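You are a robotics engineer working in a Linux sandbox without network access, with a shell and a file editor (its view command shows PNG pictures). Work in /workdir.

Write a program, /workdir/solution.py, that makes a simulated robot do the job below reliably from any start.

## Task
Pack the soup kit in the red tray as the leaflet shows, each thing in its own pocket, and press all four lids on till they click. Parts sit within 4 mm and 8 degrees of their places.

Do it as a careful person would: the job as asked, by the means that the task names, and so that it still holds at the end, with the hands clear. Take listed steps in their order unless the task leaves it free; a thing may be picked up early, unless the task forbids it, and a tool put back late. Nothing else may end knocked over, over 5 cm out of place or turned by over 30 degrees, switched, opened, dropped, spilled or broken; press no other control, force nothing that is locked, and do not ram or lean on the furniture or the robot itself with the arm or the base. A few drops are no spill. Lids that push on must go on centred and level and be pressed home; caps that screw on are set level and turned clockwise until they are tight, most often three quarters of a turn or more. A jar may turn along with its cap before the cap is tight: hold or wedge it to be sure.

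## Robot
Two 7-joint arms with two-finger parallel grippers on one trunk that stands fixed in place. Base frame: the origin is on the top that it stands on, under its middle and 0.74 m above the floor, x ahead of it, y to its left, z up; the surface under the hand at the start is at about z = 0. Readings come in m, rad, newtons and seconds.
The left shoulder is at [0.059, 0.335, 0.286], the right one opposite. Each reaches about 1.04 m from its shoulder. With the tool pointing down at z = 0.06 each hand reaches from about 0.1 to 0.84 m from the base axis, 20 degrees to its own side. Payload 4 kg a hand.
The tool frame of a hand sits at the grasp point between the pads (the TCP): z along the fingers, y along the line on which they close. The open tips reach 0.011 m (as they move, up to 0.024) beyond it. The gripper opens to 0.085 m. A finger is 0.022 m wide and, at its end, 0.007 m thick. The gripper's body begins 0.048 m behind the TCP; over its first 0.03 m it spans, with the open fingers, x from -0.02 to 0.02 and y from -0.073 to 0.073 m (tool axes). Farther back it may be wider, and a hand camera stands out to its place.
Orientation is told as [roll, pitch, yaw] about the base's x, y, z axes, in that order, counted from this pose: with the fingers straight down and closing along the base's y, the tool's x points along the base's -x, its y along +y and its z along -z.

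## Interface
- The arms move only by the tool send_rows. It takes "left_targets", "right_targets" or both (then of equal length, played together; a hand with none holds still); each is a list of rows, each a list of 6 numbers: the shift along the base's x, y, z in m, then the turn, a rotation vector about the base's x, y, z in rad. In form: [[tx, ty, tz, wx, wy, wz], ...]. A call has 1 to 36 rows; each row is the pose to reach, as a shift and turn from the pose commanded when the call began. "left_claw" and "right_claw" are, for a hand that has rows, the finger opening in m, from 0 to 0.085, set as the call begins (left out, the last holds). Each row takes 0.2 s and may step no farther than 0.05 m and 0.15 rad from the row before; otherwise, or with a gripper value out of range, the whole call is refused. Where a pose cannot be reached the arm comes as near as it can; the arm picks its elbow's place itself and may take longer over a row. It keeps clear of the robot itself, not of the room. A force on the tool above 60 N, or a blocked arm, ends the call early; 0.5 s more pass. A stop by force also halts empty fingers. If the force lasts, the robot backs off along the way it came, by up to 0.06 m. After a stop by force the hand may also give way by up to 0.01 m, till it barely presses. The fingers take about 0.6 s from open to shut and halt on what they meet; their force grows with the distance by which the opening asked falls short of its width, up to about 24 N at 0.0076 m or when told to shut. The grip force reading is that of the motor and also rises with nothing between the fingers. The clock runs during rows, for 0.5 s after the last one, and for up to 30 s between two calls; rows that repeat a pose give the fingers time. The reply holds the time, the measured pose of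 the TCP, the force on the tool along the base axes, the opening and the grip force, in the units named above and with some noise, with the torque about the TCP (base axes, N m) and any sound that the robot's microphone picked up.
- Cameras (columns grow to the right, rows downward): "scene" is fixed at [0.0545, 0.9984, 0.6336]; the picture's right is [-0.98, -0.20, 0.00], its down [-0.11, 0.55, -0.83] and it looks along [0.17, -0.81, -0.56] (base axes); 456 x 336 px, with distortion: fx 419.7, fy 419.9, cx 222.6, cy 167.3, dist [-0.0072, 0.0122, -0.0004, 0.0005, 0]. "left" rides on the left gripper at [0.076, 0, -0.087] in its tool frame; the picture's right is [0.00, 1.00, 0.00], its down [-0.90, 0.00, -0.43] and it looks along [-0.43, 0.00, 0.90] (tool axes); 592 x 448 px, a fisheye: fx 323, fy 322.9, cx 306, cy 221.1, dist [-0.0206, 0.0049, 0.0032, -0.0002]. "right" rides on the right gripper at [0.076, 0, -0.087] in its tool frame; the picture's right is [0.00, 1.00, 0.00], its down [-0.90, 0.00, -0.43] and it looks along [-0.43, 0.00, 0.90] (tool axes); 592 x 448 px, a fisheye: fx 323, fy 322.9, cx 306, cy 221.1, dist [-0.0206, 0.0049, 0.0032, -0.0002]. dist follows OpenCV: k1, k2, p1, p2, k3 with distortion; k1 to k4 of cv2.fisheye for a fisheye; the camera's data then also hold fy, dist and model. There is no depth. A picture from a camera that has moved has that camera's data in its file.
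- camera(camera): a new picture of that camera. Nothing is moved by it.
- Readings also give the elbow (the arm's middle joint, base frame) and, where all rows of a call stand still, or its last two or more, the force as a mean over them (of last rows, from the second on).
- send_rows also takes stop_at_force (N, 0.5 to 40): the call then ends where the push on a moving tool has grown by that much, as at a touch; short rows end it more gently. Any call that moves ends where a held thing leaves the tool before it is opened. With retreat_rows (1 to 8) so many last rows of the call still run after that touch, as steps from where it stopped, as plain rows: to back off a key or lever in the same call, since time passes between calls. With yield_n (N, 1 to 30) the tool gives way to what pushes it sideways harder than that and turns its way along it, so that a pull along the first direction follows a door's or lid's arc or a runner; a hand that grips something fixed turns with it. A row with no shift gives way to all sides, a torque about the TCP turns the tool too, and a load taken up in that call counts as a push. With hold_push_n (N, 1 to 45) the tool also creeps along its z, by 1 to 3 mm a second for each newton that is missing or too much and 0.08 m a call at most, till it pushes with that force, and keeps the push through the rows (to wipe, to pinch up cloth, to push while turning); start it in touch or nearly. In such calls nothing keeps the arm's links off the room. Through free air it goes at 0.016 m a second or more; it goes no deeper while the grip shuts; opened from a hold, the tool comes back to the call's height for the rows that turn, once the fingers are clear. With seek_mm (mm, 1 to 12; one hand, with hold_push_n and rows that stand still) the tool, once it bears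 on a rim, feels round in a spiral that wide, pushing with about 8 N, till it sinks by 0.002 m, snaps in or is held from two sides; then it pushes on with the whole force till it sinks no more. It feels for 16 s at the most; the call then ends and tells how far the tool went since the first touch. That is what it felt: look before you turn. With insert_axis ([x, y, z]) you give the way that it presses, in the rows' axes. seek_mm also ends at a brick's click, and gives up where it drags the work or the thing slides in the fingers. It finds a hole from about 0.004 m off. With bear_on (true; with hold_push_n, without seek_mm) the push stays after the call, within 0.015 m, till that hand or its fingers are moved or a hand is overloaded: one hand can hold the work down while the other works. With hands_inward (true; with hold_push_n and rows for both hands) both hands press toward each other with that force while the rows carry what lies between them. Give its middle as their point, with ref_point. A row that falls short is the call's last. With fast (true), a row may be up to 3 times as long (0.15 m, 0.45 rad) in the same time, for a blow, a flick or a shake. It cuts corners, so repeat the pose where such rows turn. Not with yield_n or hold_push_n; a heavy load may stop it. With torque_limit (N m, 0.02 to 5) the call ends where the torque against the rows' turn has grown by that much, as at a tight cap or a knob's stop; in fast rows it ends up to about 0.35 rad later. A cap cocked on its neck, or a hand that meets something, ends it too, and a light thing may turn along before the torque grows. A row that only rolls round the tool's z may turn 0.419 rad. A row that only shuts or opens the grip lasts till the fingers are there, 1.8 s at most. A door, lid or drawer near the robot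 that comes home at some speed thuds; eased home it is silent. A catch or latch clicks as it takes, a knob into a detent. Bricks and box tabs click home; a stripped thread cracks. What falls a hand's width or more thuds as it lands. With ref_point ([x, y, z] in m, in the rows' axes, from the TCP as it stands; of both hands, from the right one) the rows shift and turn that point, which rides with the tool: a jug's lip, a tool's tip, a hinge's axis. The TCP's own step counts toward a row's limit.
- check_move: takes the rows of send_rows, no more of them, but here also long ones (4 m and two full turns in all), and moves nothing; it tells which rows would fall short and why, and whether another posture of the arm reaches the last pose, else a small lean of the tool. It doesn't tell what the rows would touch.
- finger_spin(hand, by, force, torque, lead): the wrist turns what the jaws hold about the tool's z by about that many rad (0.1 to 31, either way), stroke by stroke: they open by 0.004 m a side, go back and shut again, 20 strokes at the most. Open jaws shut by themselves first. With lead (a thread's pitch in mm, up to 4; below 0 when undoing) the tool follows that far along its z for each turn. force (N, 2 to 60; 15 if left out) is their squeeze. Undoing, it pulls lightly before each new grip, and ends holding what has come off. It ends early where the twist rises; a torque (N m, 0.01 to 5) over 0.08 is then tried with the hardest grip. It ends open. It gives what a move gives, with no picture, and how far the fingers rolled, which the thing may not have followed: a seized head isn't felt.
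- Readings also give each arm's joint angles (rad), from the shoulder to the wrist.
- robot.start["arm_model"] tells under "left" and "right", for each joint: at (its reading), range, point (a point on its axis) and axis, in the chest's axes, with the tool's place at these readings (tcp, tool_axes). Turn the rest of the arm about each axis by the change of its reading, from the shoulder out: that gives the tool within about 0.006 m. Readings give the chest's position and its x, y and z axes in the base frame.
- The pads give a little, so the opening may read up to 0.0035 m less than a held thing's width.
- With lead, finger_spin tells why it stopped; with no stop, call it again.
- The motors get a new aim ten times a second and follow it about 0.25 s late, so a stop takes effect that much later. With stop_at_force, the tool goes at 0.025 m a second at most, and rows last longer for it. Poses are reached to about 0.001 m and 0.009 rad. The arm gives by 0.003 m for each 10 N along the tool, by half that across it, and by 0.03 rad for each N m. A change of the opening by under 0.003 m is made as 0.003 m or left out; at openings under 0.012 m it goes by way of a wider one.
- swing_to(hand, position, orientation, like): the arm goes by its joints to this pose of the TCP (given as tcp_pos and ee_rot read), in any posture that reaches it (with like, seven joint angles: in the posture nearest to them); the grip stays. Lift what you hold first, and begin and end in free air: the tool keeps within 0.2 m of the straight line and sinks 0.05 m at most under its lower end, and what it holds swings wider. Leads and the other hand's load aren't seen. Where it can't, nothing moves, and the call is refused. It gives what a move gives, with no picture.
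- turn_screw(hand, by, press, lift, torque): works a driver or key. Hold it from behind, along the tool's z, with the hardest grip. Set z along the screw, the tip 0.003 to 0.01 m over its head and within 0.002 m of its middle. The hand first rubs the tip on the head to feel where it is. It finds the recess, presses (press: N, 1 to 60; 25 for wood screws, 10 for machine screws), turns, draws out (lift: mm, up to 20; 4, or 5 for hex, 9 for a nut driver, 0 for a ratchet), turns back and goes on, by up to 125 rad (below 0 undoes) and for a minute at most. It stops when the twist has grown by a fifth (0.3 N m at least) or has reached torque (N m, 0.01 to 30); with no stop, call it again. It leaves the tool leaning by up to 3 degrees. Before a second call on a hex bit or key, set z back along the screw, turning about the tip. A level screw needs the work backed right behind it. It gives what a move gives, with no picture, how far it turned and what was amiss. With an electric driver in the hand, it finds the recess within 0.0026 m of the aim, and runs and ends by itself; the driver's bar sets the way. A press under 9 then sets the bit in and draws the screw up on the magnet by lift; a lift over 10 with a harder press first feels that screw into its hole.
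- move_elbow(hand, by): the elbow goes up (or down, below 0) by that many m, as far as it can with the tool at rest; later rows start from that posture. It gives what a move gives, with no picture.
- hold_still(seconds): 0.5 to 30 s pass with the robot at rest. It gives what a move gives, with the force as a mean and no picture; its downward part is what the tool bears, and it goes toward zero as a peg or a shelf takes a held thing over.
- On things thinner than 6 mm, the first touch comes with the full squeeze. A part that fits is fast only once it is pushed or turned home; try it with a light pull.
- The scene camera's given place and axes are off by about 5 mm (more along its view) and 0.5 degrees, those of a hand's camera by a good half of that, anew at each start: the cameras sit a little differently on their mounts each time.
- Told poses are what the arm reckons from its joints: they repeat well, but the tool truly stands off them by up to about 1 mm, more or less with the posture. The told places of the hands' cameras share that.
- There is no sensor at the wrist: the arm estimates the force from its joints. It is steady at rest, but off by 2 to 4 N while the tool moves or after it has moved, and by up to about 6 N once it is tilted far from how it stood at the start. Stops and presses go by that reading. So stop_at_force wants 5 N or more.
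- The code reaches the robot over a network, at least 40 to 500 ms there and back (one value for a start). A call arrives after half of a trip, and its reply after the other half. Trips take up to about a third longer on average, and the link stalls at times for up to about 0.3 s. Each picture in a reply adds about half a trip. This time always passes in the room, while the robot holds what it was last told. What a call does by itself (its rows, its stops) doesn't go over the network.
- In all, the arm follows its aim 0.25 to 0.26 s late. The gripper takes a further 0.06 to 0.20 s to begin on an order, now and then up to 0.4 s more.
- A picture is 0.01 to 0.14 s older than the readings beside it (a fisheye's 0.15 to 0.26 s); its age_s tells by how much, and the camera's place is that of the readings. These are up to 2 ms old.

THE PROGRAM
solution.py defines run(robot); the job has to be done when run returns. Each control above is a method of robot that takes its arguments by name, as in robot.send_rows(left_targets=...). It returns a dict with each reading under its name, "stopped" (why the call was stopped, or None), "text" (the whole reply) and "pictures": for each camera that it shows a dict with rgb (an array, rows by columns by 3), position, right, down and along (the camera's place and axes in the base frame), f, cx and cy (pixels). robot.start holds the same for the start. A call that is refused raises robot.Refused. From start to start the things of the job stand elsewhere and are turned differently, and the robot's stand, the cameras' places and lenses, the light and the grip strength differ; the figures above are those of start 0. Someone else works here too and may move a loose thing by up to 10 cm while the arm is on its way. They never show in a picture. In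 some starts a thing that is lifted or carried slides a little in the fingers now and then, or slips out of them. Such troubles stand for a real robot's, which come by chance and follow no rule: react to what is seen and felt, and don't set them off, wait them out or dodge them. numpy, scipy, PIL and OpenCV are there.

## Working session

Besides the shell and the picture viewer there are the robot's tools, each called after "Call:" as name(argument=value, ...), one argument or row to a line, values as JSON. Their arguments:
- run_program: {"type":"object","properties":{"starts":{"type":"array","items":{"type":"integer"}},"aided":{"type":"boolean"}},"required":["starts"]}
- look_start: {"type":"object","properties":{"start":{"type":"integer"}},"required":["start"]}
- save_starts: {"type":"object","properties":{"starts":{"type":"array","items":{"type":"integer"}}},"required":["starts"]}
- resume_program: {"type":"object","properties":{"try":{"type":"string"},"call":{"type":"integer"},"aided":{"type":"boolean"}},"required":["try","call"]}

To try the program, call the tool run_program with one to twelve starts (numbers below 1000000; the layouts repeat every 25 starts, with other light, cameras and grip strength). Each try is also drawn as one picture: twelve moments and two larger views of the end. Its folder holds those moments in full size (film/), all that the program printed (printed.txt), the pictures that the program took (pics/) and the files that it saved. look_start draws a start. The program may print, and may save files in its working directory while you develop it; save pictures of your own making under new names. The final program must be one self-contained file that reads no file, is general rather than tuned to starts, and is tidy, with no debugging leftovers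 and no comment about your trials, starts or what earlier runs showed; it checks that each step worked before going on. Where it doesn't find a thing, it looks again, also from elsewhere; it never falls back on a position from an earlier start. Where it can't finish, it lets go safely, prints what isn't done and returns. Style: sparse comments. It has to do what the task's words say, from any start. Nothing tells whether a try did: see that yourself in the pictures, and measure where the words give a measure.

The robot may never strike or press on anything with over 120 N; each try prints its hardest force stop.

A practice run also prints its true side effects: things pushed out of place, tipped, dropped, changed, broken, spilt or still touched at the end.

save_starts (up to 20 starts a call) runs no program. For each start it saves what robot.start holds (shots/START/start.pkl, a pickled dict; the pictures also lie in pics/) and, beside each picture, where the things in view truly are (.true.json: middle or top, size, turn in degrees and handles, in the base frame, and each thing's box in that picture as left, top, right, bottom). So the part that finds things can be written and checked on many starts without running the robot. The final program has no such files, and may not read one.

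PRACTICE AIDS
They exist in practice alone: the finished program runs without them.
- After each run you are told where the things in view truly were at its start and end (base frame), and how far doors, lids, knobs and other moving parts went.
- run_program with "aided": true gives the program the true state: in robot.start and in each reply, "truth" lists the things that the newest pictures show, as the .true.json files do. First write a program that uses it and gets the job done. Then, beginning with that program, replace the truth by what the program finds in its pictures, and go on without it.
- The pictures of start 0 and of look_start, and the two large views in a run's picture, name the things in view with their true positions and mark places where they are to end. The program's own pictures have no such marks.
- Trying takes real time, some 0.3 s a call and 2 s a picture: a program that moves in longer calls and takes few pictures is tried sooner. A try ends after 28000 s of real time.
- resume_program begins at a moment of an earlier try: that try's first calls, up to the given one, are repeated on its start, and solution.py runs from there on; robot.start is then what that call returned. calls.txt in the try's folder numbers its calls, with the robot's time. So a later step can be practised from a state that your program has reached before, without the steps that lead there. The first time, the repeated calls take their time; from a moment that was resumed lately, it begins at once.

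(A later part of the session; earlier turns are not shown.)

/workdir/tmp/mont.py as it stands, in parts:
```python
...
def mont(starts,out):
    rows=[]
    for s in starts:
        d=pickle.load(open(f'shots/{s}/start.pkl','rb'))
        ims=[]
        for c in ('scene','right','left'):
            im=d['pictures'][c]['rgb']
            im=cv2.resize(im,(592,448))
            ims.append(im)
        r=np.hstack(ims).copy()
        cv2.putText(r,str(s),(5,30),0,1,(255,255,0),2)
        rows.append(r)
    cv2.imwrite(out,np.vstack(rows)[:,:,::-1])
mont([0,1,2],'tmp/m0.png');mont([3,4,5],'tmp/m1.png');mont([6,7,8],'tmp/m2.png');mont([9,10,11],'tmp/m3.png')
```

```bash
cd /workdir; cat > tmp/mont2.py <<'E'
import pickle,sys,numpy as np,cv2
ims=[]
for s in range(6,25):
    d=pickle.load(open(f'shots/{s}/start.pkl','rb'))
    im=d['pictures']['scene']['rgb'].copy()
    cv2.putText(im,str(s),(5,30),0,1,(255,255,0),2)
    ims.append(im)
    print(s,d['pictures']['scene']['position'],d['left_tcp_pos'],d['right_tcp_pos'],d['chest position'],d['pictures']['right']['rgb'].shape,d['pictures']['right']['f'],d['pictures']['right']['model'],im.shape, d['arm_model']['left']['point'][0],d['arm_model']['right']['point'][0])
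ims.append(ims[0]*0)
ims=[cv2.resize(i,(456,336)) for i in ims]
cv2.imwrite('tmp/m0.png',np.vstack([np.hstack(ims[i*4:i*4+4]) for i in range(5)])[:,:,::-1])
E
python3 tmp/mont2.py
```

```text
6 [-0.1307 -0.2686  0.9171] [0.438, 0.6142, 0.257] [0.3736, 0.0422, 0.3314] [-0.0001, 0.0, 0.2858] (448, 592, 3) 323.0 fisheye (336, 456, 3) [0.06, 0.33, -0.1283] [0.06, -0.33, -0.1283]
7 [-0.4071  1.5444  0.9923] [0.487, 0.5391, 0.278] [0.3761, 0.008, 0.2567] [0.0, 0.0001, 0.2858] (448, 592, 3) 323.0 fisheye (336, 456, 3) [0.06, 0.33, -0.1283] [0.06, -0.33, -0.1283]
8 [-0.0333  0.074   1.0884] [0.4323, 0.4442, 0.2721] [0.3754, 0.0271, 0.3341] [0.0, -0.0001, 0.2857] (448, 592, 3) 323.0 fisheye (336, 456, 3) [0.06, 0.33, -0.1283] [0.06, -0.33, -0.1283]
9 [0.051  0.876  0.7501] [0.4058, 0.523, 0.3168] [0.3757, 0.022, 0.3168] [-0.0001, 0.0001, 0.2859] (448, 592, 3) 323.0 fisheye (336, 456, 3) [0.06, 0.33, -0.1283] [0.06, -0.33, -0.1283]
10 [0.051  0.9132 0.7205] [0.4397, 0.5778, 0.3042] [0.376, 0.0147, 0.2799] [0.0002, -0.0001, 0.2859] (448, 592, 3) 323.0 fisheye (336, 456, 3) [0.06, 0.33, -0.1283] [0.06, -0.33, -0.1283]
11 [-0.232  -0.32    0.8167] [0.4168, 0.4685, 0.2613] [0.3765, 0.0147, 0.3249] [0.0, -0.0, 0.2858] (448, 592, 3) 323.0 fisheye (336, 456, 3) [0.06, 0.33, -0.1283] [0.06, -0.33, -0.1283]
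12 [-0.5606 -0.583   0.9265] [0.4688, 0.6051, 0.2809] [0.3725, 0.0485, 0.3349] [-0.0001, 0.0001, 0.2858] (448, 592, 3) 323.0 fisheye (336, 456, 3) [0.06, 0.33, -0.1283] [0.06, -0.33, -0.1283]
13 [-0.3128  0.873   0.5291] [0.5036, 0.5764, 0.2597] [0.3734, 0.0512, 0.3056] [-0.0001, 0.0002, 0.2858] (448, 592, 3) 323.0 fisheye (336, 456, 3) [0.06, 0.33, -0.1283] [0.06, -0.33, -0.1283]
14 [0.0388 0.771  0.9017] [0.4616, 0.5818, 0.3264] [0.371, 0.0644, 0.3333] [0.0, -0.0001, 0.2858] (448, 592, 3) 323.0 fisheye (336, 456, 3) [0.06, 0.33, -0.1283] [0.06, -0.33, -0.1283]
15 [-0.1553  0.0284  1.083 ] [0.4015, 0.487, 0.3465] [0.3715, 0.0611, 0.2726] [0.0, 0.0, 0.2857] (448, 592, 3) 323.0 fisheye (336, 456, 3) [0.06, 0.33, -0.1283] [0.06, -0.33, -0.1283]
16 [-0.0915 -0.3541  0.8819] [0.442, 0.6084, 0.3136] [0.3757, 0.019, 0.2894] [-0.0001, 0.0003, 0.2858] (448, 592, 3) 323.0 fisheye (336, 456, 3) [0.06, 0.33, -0.1283] [0.06, -0.33, -0.1283]
17 [-0.4203  0.8846  0.8963] [0.4158, 0.3507, 0.3182] [0.451, -0.0896, 0.2986] [0.0001, 0.0001, 0.2859] (448, 592, 3) 323.0 fisheye (336, 456, 3) [0.06, 0.33, -0.1283] [0.06, -0.33, -0.1283]
18 [-0.5247  1.1653  1.2351] [0.4407, 0.4464, 0.3125] [0.3749, 0.0337, 0.2744] [-0.0, -0.0, 0.2859] (448, 592, 3) 323.0 fisheye (336, 456, 3) [0.06, 0.33, -0.1283] [0.06, -0.33, -0.1283]
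19 [0.0519 0.0672 1.1341] [0.4894, 0.4639, 0.3251] [0.3743, 0.0364, 0.2541] [-0.0001, 0.0001, 0.2857] (448, 592, 3) 323.0 fisheye (336, 456, 3) [0.06, 0.33, -0.1283] [0.06, -0.33, -0.1283]
20 [-0.17    1.1177  1.0665] [0.4137, 0.6286, 0.306] [0.3732, 0.0443, 0.3299] [-0.0001, -0.0, 0.2859] (448, 592, 3) 323.0 fisheye (336, 456, 3) [0.06, 0.33, -0.1283] [0.06, -0.33, -0.1283]
21 [0.0129 0.9919 0.6502] [0.4344, 0.6023, 0.2678] [0.373, 0.0486, 0.3191] [-0.0001, -0.0001, 0.286] (448, 592, 3) 323.0 fisheye (336, 456, 3) [0.06, 0.33, -0.1283] [0.06, -0.33, -0.1283]
22 [-0.494   1.329   1.1442] [0.468, 0.5192, 0.2588] [0.3732, 0.0508, 0.283] [0.0001, -0.0002, 0.2859] (448, 592, 3) 323.0 fisheye (336, 456, 3) [0.06, 0.33, -0.1283] [0.06, -0.33, -0.1283]
23 [-0.1586 -0.3778  0.9195] [0.4269, 0.5588, 0.2736] [0.3763, 0.0061, 0.3525] [0.0001, -0.0, 0.2859] (448, 592, 3) 323.0 fisheye (336, 456, 3) [0.06, 0.33, -0.1283] [0.06, -0.33, -0.1283]
24 [-0.2149 -0.3062  0.8631] [0.3569, 0.5429, 0.3599] [0.3759, 0.0154, 0.2614] [-0.0, 0.0, 0.2857] (448, 592, 3) 323.0 fisheye (336, 456, 3) [0.06, 0.33, -0.1283] [0.06, -0.33, -0.1283]
```

View /workdir/tmp/m0.png

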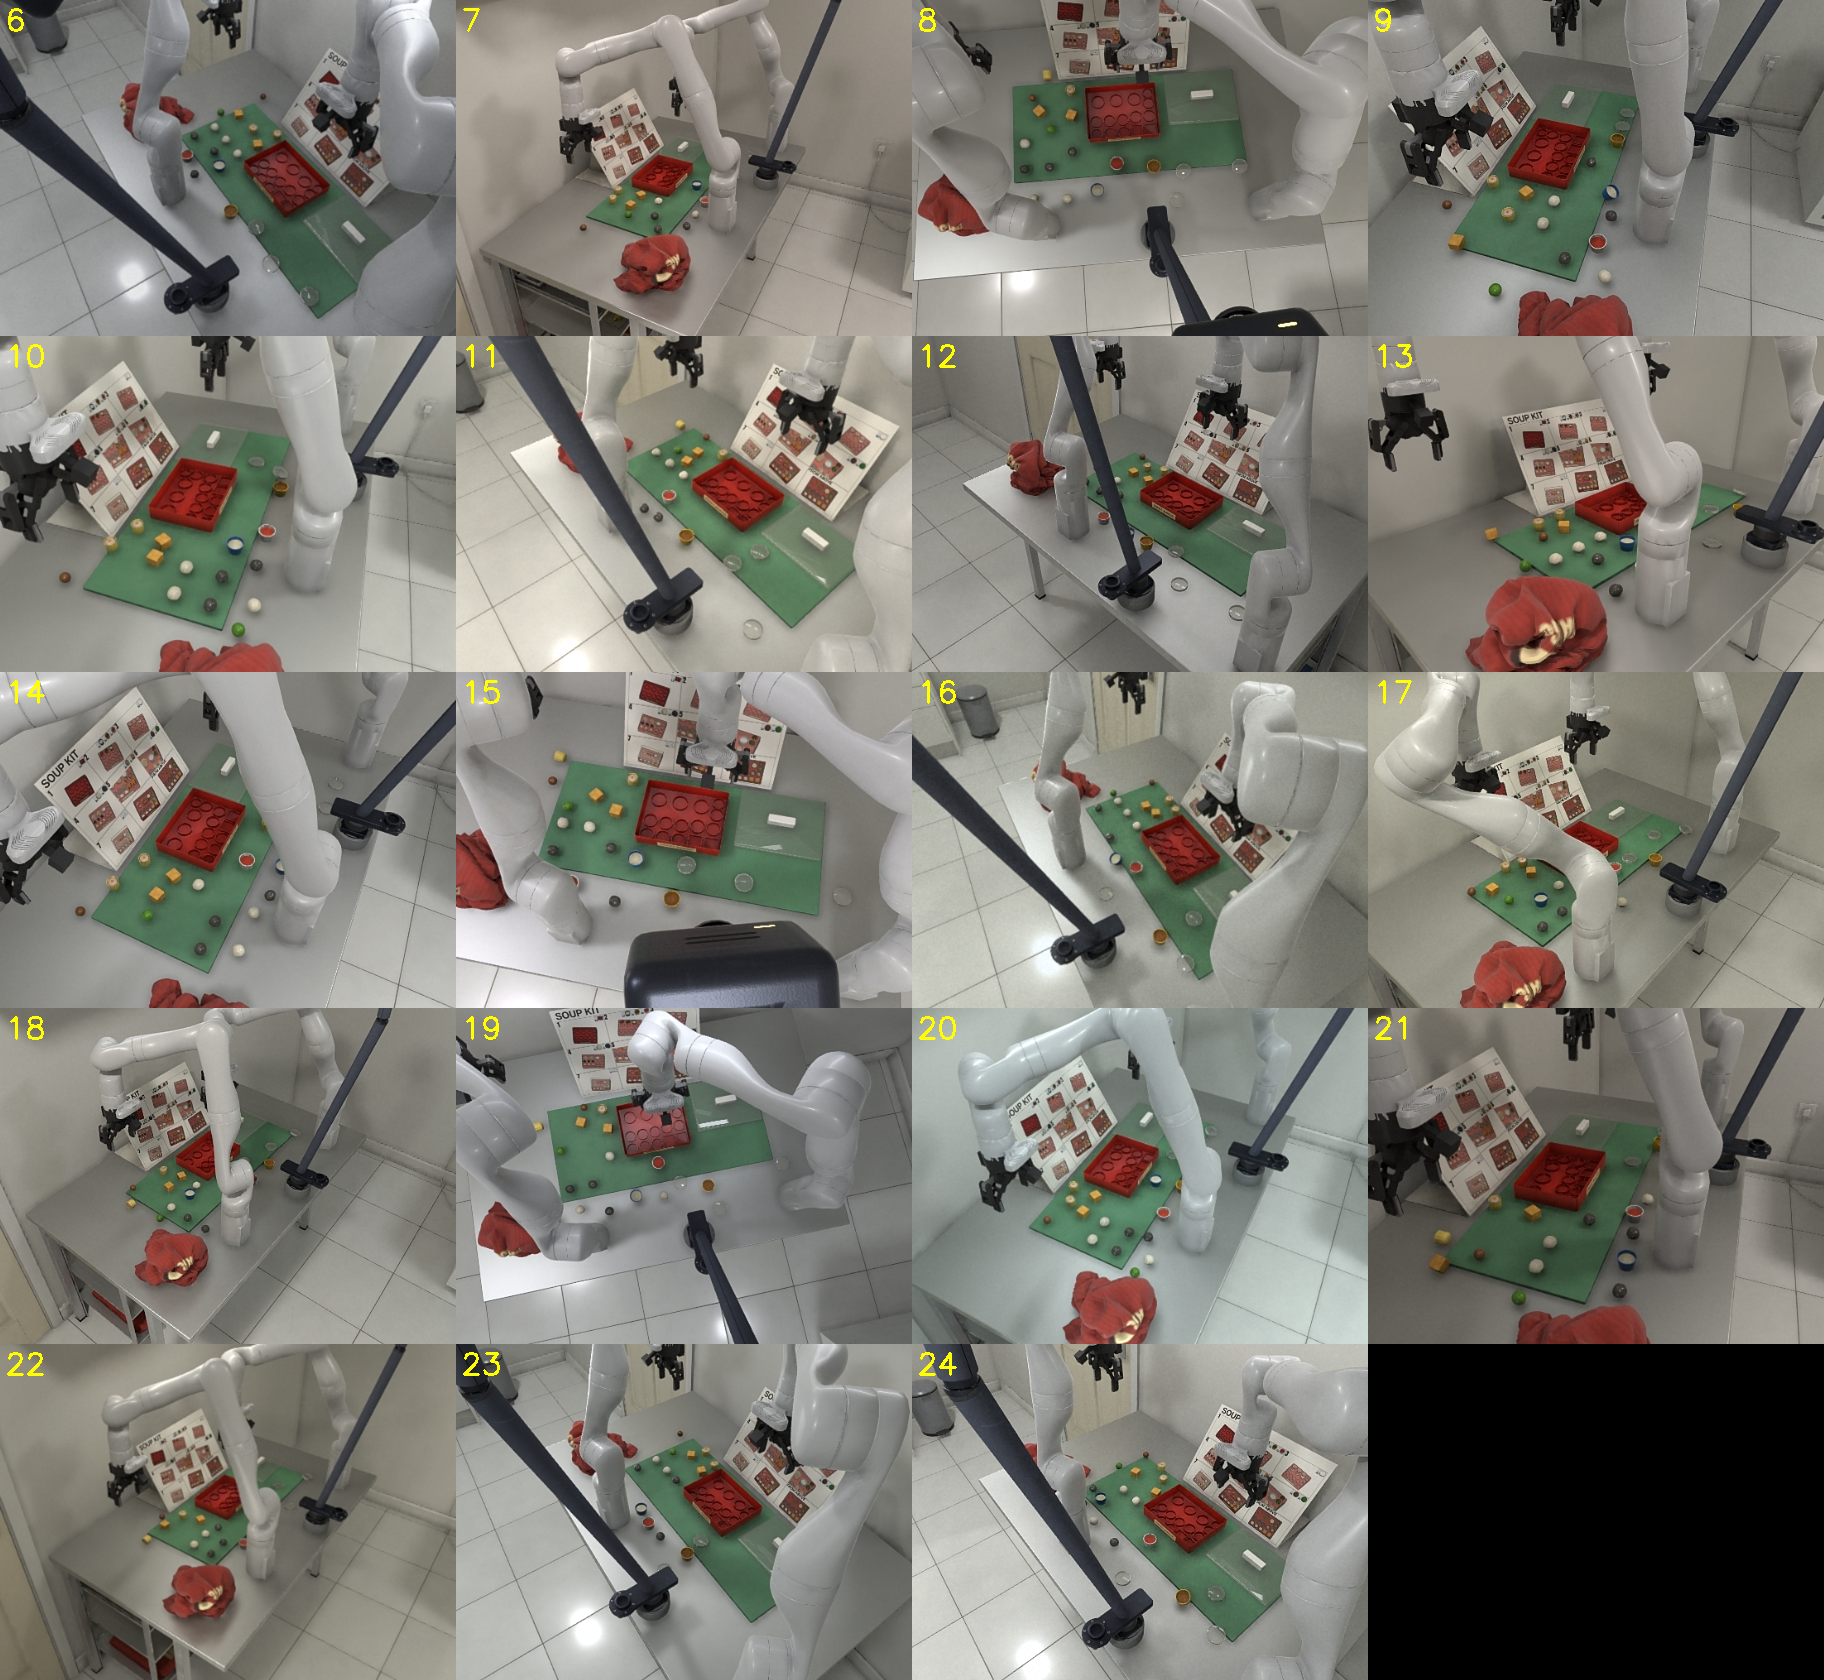

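```bash
cd /workdir; cat > tmp/lib0.py <<'E'
import numpy as np, cv2, pickle
from scipy.spatial.transform import Rotation as Rot
R0=np.diag([-1.,1,-1])
def rpy(r,p,y): return Rot.from_euler('xyz',[r,p,y])
class Arm:
    def __init__(s,robot,name):
        s.r=robot;s.n=name;s.sync(robot.start)
    def sync(s,d):
        s.p=np.array(d[s.n+'_tcp_pos']);s.R=rpy(*d[s.n+'_ee_rot'])
    def go(s,p,R=None,claw=None,step=0.04,hold=1,**kw):
        p=np.array(p,float);R=s.R if R is None else R
        d=p-s.p;w=(R*s.R.inv()).as_rotvec()
        n=int(max(1,np.ceil(np.linalg.norm(d)/step),np.ceil(np.linalg.norm(w)/0.14)))
        rows=[list(map(float,np.r_[d,w]*min(1,(i+1)/n))) for i in range(n+hold)]
        a={s.n+'_targets':rows}
        if claw is not None:a[s.n+'_claw']=claw
        o=s.r.send_rows(**a,**kw)
        s.p=p;s.R=R
        if o['stopped']: print('stopped',o['stopped']); s.sync(o)
        return o
cnt=[0]
def shot(robot,cam,tag):
    o=robot.camera(camera=cam)
    pickle.dump(o,open(f'{tag}.pkl','wb'))
    return o
E
cat tmp/lib0.py > solution.py; cat >> solution.py <<'E'
def run(robot):
    R=Arm(robot,'right');L=Arm(robot,'left')
    o=R.go([0.45,0.16,0.30],rpy(0,-0.3,0))
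    print(o['text']);print(o.keys(),o['pictures'].keys())
    o=shot(robot,'right','a');print(o['text']);print(o.keys(),o['pictures'].keys())
    for i,(p,pt) in enumerate([([0.53,0.16,0.28],-0.4),([0.53,0.25,0.24],-0.4),([0.53,0.07,0.24],-0.4),([0.50,0.07,0.14],-0.3),([0.50,0.16,0.14],-0.3),([0.50,0.25,0.14],-0.3)]):
        o=R.go(p,rpy(0,pt,0)); print(o['right_tcp_pos'],o['right_ee_rot'])
        shot(robot,'right',f'l{i}')
    R.go([0.40,0.16,0.16],rpy(0,0.44,0))
    shot(robot,'right','t0')
    R.go([0.33,0.16,0.10],rpy(0,0.44,0))
    shot(robot,'right','t1')
    R.go([0.38,-0.1,0.16],rpy(0,0.44,0))
    shot(robot,'right','t2')
    R.go([0.25,-0.1,0.25],rpy(0,0.0,0))
    shot(robot,'right','t3')
E
```

```text
(no output)
```

Call:
run_program(
  starts=[0],
  aided=true,
)

```text
start 0: the program ran to its end; ended at 19 s after 22 calls; force stops 0; side effects: none; picture: runs/004_start0/film.png
truly, at the start (base frame, m): black soup ball middle [0.153, 0.45, 0.013], turned -70.0 degrees; black soup ball middle [0.159, 0.373, 0.013], turned 104.0 degrees; black soup ball middle [0.143, 0.319, 0.013], turned 178.0 degrees; white fish ball middle [0.311, 0.335, 0.023], turned -89.0 degrees; white fish ball middle [0.312, 0.408, 0.023], turned -78.0 degrees; white fish ball middle [0.31, 0.479, 0.023], turned -83.0 degrees; fried tofu piece middle [0.391, 0.331, 0.022], turned -115.0 degrees; fried tofu piece middle [0.524, 0.426, 0.018], turned 16.0 degrees; dumpling middle [0.452, 0.321, 0.024], turned 116.0 degrees; dumpling middle [0.397, 0.42, 0.024], turned 89.0 degrees; small lime middle [0.322, 0.546, 0.013], turned -177.0 degrees; braised quail egg middle [0.47, 0.497, 0.022], turned 121.0 degrees; white seasoning pot middle [0.157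, 0.226, 0.013], turned 31.0 degrees; yellow seasoning pot middle [0.152, -0.018, 0.013], turned -40.0 degrees; blue seasoning pot middle [0.253, 0.19, 0.023], turned -120.0 degrees; pot lid middle [0.282, -0.042, 0.015], turned -69.0 degrees
truly, at the end (base frame, m): black soup ball middle [0.153, 0.45, 0.013], turned -70.0 degrees; black soup ball middle [0.159, 0.373, 0.013], turned 104.0 degrees; black soup ball middle [0.143, 0.319, 0.013], turned 178.0 degrees; white fish ball middle [0.311, 0.335, 0.023], turned -89.0 degrees; white fish ball middle [0.312, 0.408, 0.023], turned -78.0 degrees; white fish ball middle [0.31, 0.479, 0.023], turned -83.0 degrees; fried tofu piece middle [0.391, 0.331, 0.022], turned -115.0 degrees; fried tofu piece middle [0.524, 0.426, 0.018], turned 16.0 degrees; dumpling middle [0.452, 0.321, 0.024], turned 116.0 degrees; dumpling middle [0.397, 0.42, 0.024], turned 89.0 degrees; small lime middle [0.322, 0.546, 0.013], turned -177.0 degrees; braised quail egg middle [0.47, 0.497, 0.022], turned 121.0 degrees; white seasoning pot middle [0.157, 0.226, 0.013], turned 31.0 degrees; yellow seasoning pot middle [0.152, -0.018, 0.013], turned -40.0 degrees; blue seasoning pot middle [0.253, 0.19, 0.023], turned -120.0 degrees; pot lid middle [0.282, -0.042, 0.015], turned -69.0 degrees
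t: 1.4
left_tcp_pos: [0.3608, 0.513, 0.3303]
left_ee_rot: [0.0, 0.0, 0.0]
left_force: [-0.3, -0.3, -0.2]
left_torque: [0.05, -0.04, -0.03]
left_opening: 0.0851
left_finger_force: 0.1
left_joint angles: [-0.143, 0.103, 0.457, 1.684, -0.045, 1.367, -2.534]
left_elbow: [0.1041, 0.3433, 0.7041]
right_tcp_pos: [0.4504, 0.16, 0.3003]
right_ee_rot: [0.002, -0.3, 0.002]
right_force: [0.2, 0.8, -3.3]
right_torque: [0.02, -0.2, -0.01]
right_opening: 0.0851
right_finger_force: 0.0
right_joint angles: [1.061, 0.663, 0.091, 0.974, 0.199, 1.342, 2.119]
right_elbow: [0.191, -0.1059, 0.6169]
right joints allow a turn about the tool's z of: [5.76, -1.047]
chest position: [0.0002, 0.0001, 0.2858]
chest axes: [[1.0, 0.0, 0.0], [0.0, 1.0, 0.0], [0.0, 0.0, 1.0]]
dict_keys(['stopped', 'text', 't', 'left_tcp_pos', 'left_ee_rot', 'left_force', 'left_torque', 'left_opening', 'left_finger_force', 'left_joint angles', 'left_elbow', 'right_tcp_pos', 'right_ee_rot', 'right_force', 'right_torque', 'right_opening', 'right_finger_force', 'right_joint angles', 'right_elbow', "right joints allow a turn about the tool's z of", 'chest position', 'chest axes', 'truth', 'pictures']) dict_keys([])
taken
dict_keys(['stopped', 'text', 'taken', 'truth', 'pictures']) dict_keys(['right'])
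[0.5302, 0.1597, 0.2797] [0.002, -0.398, 0.0]
[0.5301, 0.2493, 0.2397] [0.0, -0.396, 0.001]
[0.5296, 0.0696, 0.2398] [0.002, -0.398, 0.0]
[0.4992, 0.0697, 0.1393] [-0.002, -0.3, 0.002]
[0.4995, 0.1596, 0.1402] [-0.003, -0.3, 0.002]
[0.5, 0.2493, 0.1404] [-0.003, -0.3, 0.002]
```

```bash
cd /workdir; ls -R runs/004_start0 | head -80; cat runs/004_start0/calls.txt | head -8; python3 - <<'E'
import pickle,cv2,numpy as np,glob
ims=[]
for t in ['l1','l0','l2','l5','l4','l3']:
    f=glob.glob(f'runs/004_start0/**/{t}.pkl',recursive=True)[0]
    ims.append(pickle.load(open(f,'rb'))['pictures']['right']['rgb'][::-1,::-1])
cv2.imwrite('tmp/m0.png',np.vstack([np.hstack(ims[:3]),np.hstack(ims[3:])])[:,:,::-1])
ims=[]
for t in ['t0','t1','t2','t3']:
    f=glob.glob(f'runs/004_start0/**/{t}.pkl',recursive=True)[0]
    ims.append(cv2.resize(pickle.load(open(f,'rb'))['pictures']['right']['rgb'][::-1,::-1],None,fx=1.5,fy=1.5,interpolation=cv2.INTER_CUBIC))
cv2.imwrite('tmp/m1.png',np.vstack([np.hstack(ims[:2]),np.hstack(ims[2:])])[:,:,::-1])
E
```

```text
runs/004_start0:
a.pkl
calls.txt
film
film.png
l0.pkl
l1.pkl
l2.pkl
l3.pkl
l4.pkl
l5.pkl
pics
printed.txt
solution.py
t0.pkl
t1.pkl
t2.pkl
t3.pkl

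runs/004_start0/film:
00_0s.png
01_0s.png
02_7s.png
03_7s.png
04_7s.png
05_13s.png
06_13s.png
07_19s.png
08_19s.png
09_19s.png
10_19s.png
11_19s.png

runs/004_start0/pics:
000_left.json
000_left.png
000_right.json
000_right.png
000_scene.json
000_scene.png
002_right.json
002_right.png
004_right.json
004_right.png
006_right.json
006_right.png
009_right.json
009_right.png
011_right.json
011_right.png
013_right.json
013_right.png
015_right.json
015_right.png
018_right.json
018_right.png
020_right.json
020_right.png
022_right.json
022_right.png
025_right.json
025_right.png
1 1.4 s send_rows
2 1.4 s camera
3 3.0 s send_rows
4 3.1 s camera
5 4.5 s send_rows
6 4.6 s camera
7 6.7 s send_rows
8 6.7 s camera
```

View /workdir/tmp/m0.png

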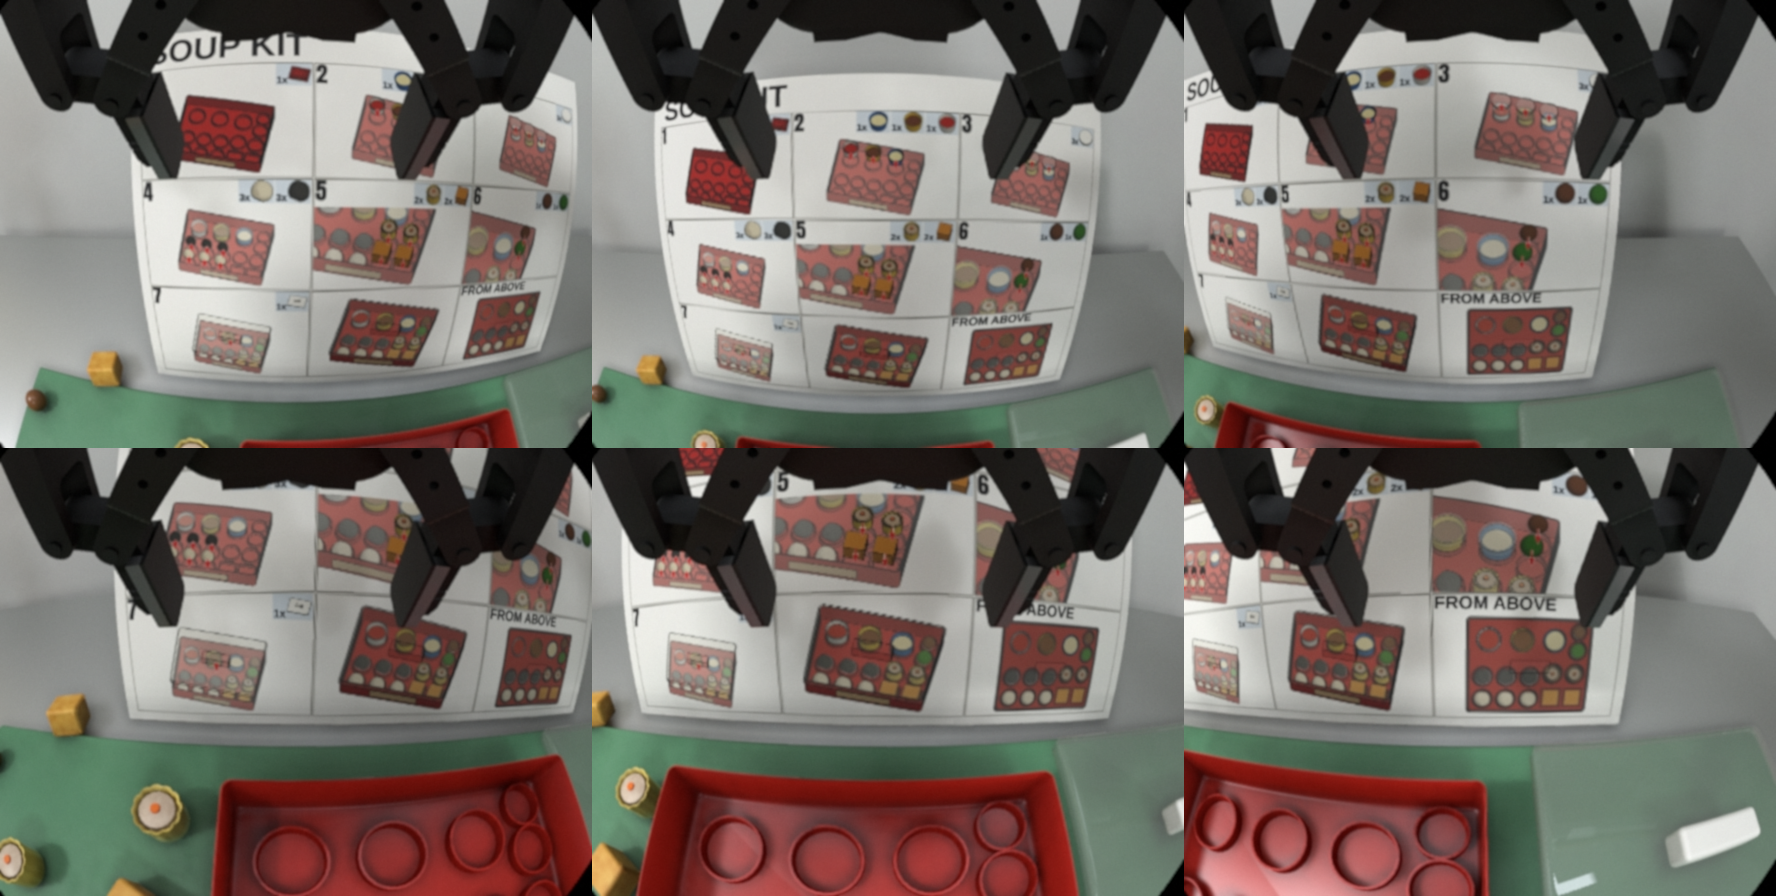

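View /workdir/tmp/m1.png

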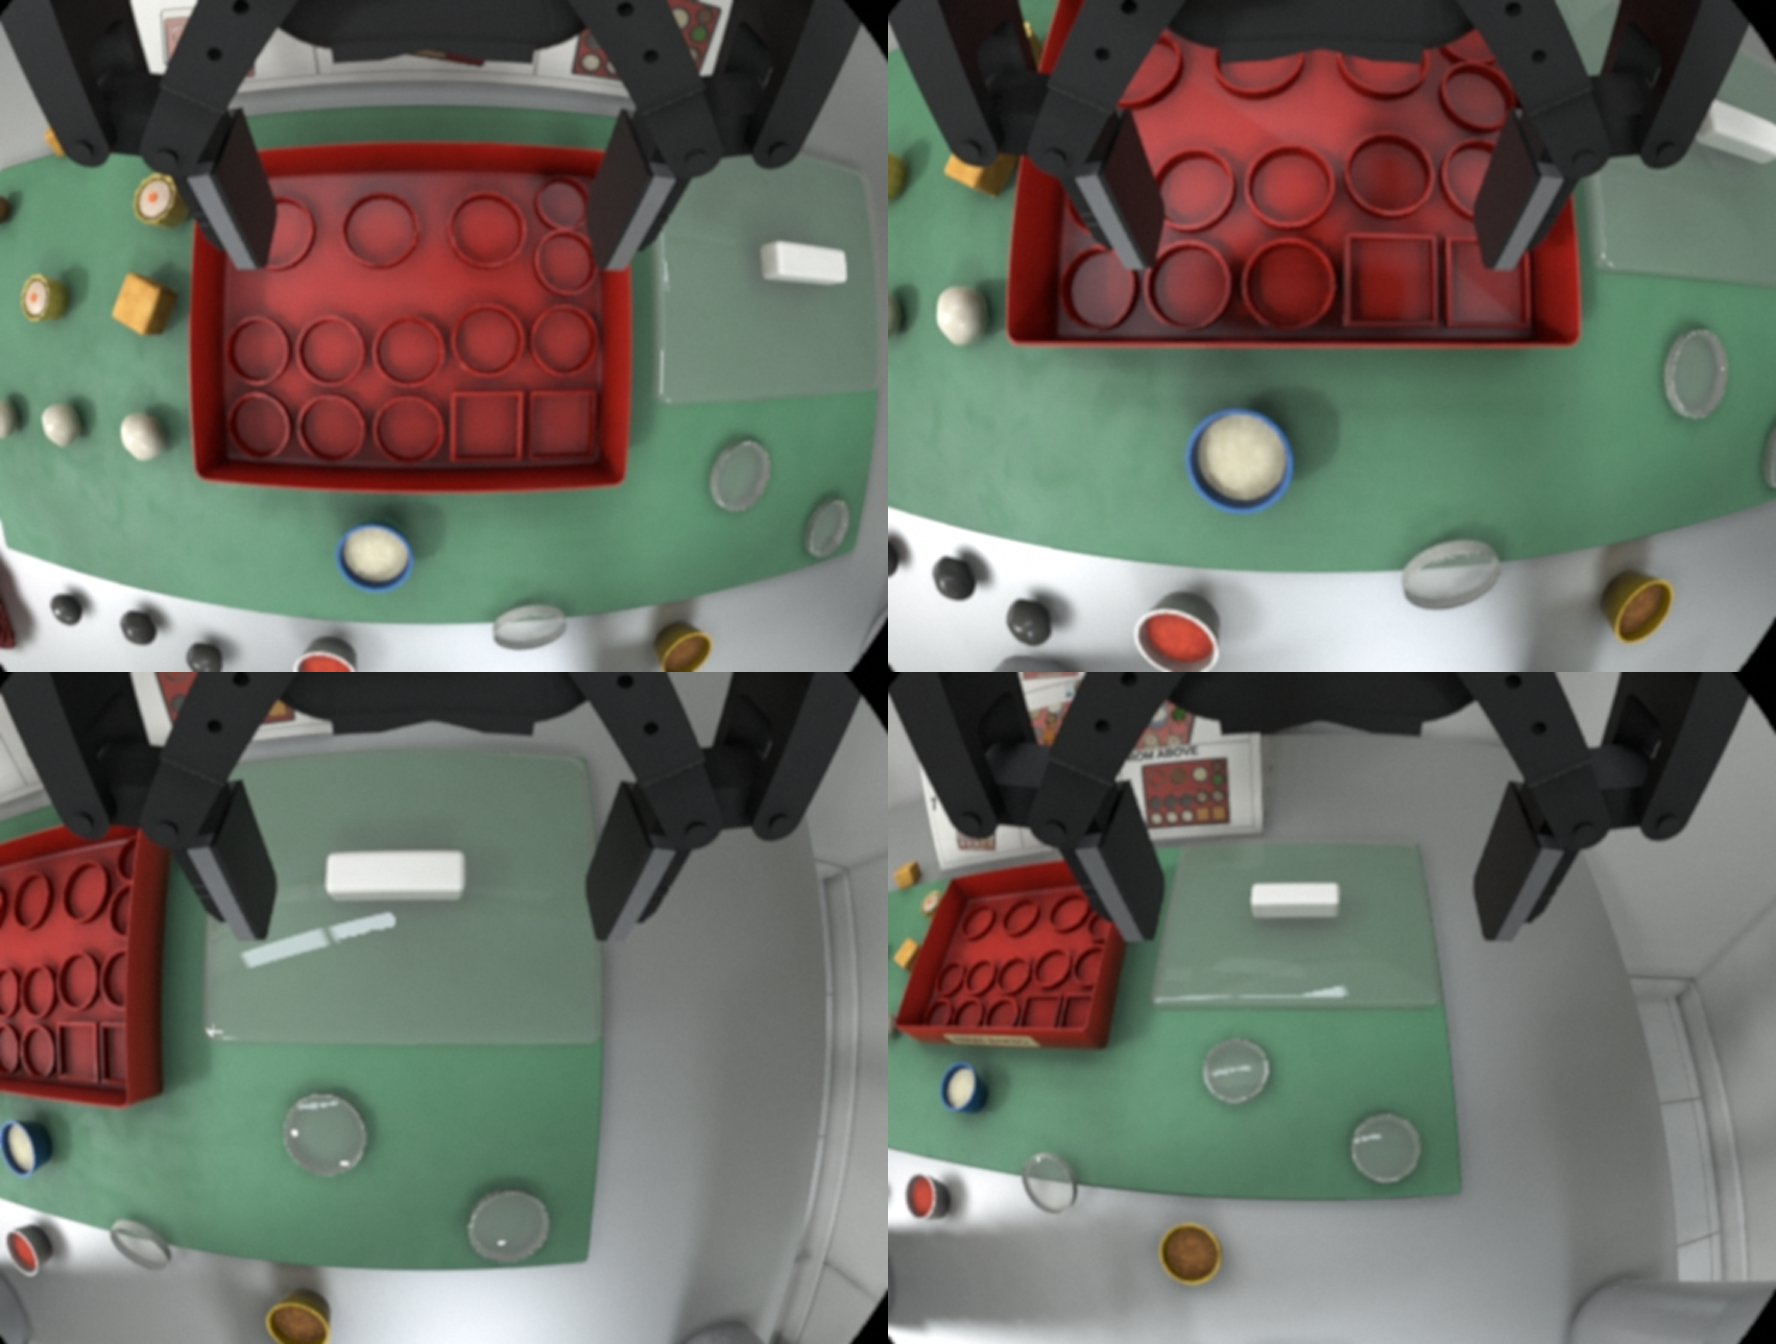

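View /workdir/runs/004_start0/film.png

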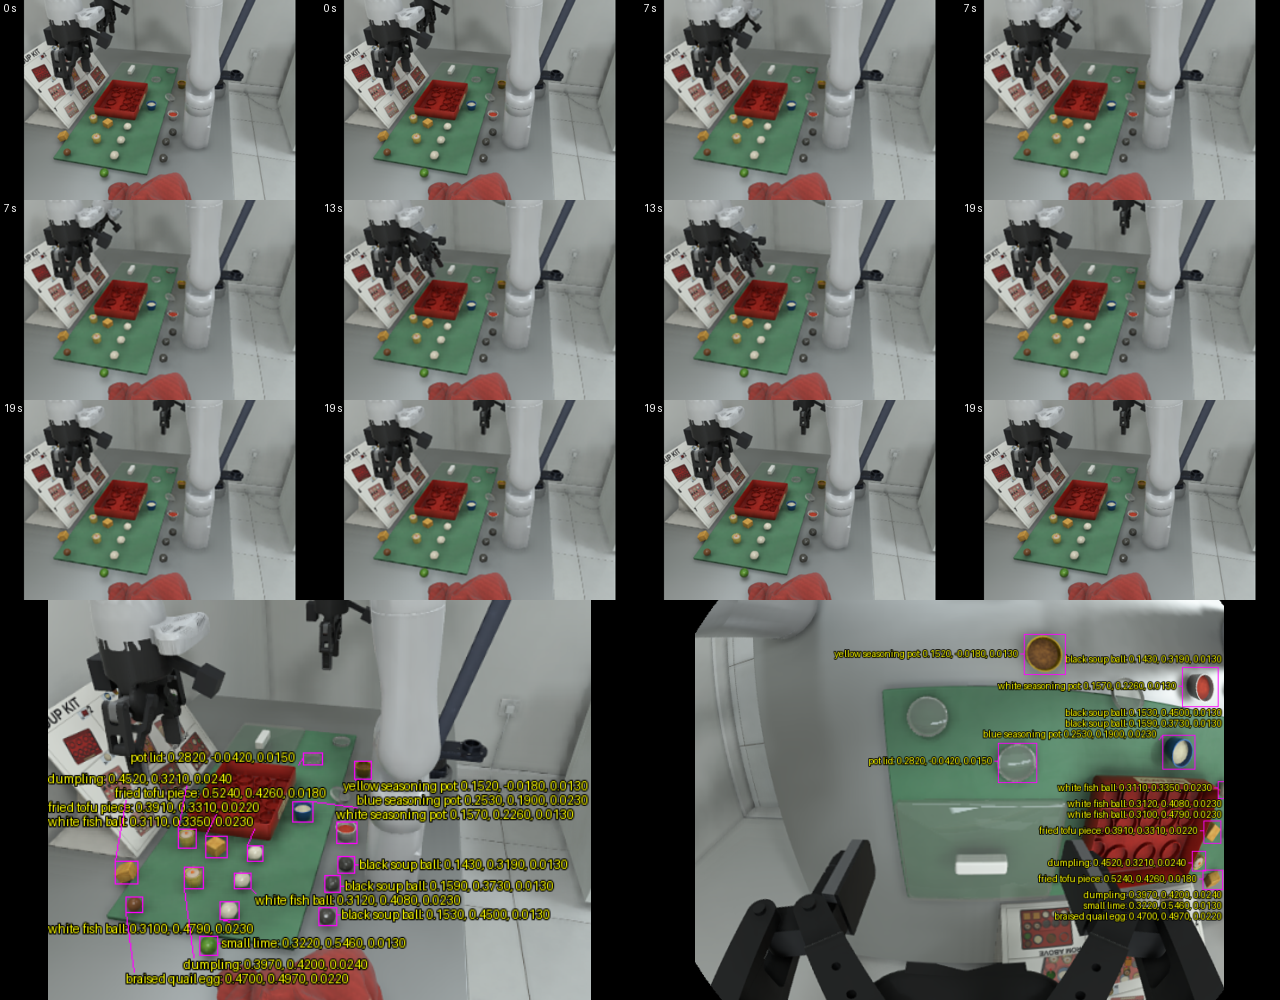

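```bash
cd /workdir; cat > tmp/cam.py <<'E'
import numpy as np, cv2, pickle
class Cam:
    def __init__(s,p):
        s.rgb=p['rgb'];s.c=np.array(p['position'],float)
        R=np.array([p['right'],p['down'],p['along']],float)
        u,_,v=np.linalg.svd(R);s.R=u@v
        s.f=np.array([p['f'],p['fy']]);s.pp=np.array([p['cx'],p['cy']]);s.k=np.array(p['dist']);s.model=p['model']
    def proj(s,P):
        q=(np.asarray(P,float)-s.c)@s.R.T
        r=np.hypot(q[...,0],q[...,1])+1e-12
        if s.model=='fisheye':
            t=np.arctan2(r,q[...,2]);t2=t*t;k=s.k
            d=t*(1+t2*(k[0]+t2*(k[1]+t2*(k[2]+t2*k[3]))))
            return q[...,:2]*(d/r)[...,None]*s.f+s.pp
        return q[...,:2]/q[...,2:]*s.f+s.pp
    def ray(s,uv):
        m=(np.asarray(uv,float)-s.pp)/s.f;d=np.hypot(m[...,0],m[...,1])+1e-12;t=d.copy();k=s.k
        for _ in range(8):
            t2=t*t;t=d/(1+t2*(k[0]+t2*(k[1]+t2*(k[2]+t2*k[3]))))
        return np.concatenate([m*(np.sin(t)/d)[...,None],np.cos(t)[...,None]],-1)@s.R
    def hit(s,uv,z):
        r=s.ray(uv);return s.c+r*((z-s.c[2])/r[...,2])[...,None]
    def ortho(s,x0,x1,y0,y1,z,res):
        X,Y=np.meshgrid(np.arange(x1,x0,-res),np.arange(y1,y0,-res),indexing='ij')
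        uv=s.proj(np.stack([X,Y,X*0+z],-1)).astype('f4')
        return cv2.remap(s.rgb,uv[...,0],uv[...,1],cv2.INTER_CUBIC)
    def plane(s,o,u,v,w,h,res):
        A,B=np.meshgrid(np.arange(0,w,res),np.arange(0,h,res))
        uv=s.proj(np.array(o)+A[...,None]*np.array(u)+B[...,None]*np.array(v)).astype('f4')
        return cv2.remap(s.rgb,uv[...,0],uv[...,1],cv2.INTER_CUBIC)
def tri(cams,uvs):
    A=np.zeros((3,3));b=np.zeros(3)
    for c,uv in zip(cams,uvs):
        r=c.ray(np.array(uv,float));M=np.eye(3)-np.outer(r,r);A+=M;b+=M@c.c
    return np.linalg.solve(A,b)
def load(f,c='right'): return Cam(pickle.load(open(f,'rb'))['pictures'][c])
def save(f,im): cv2.imwrite(f,np.ascontiguousarray(im[:,:,::-1]))
E
cat > tmp/a.py <<'E'
import sys;sys.path.insert(0,'tmp')
from cam import *
ims=[]
for s in range(25):
    c=load(f'shots/{s}/start.pkl')
    a=np.radians(50)
    im=c.plane([0.53+0.2*np.cos(a),0.33,0.2*np.sin(a)],[0,-1,0],[-np.cos(a),0,-np.sin(a)],0.36,0.21,0.001)
    cv2.putText(im,str(s),(5,30),0,1,(255,255,0),2)
    ims.append(im)
save('tmp/m0.png',np.vstack([np.hstack(ims[i*5:i*5+5]) for i in range(5)]))
ims=[]
for s in range(25):
    c=load(f'shots/{s}/start.pkl')
    im=c.ortho(0.28,0.55,-0.25,0.33,0.012,0.0016)
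    cv2.putText(im,str(s),(5,30),0,1,(255,255,0),2)
    ims.append(im)
save('tmp/m1.png',np.vstack([np.hstack(ims[i*5:i*5+5]) for i in range(5)]))
E
python3 tmp/a.py
```

```text
(no output)
```

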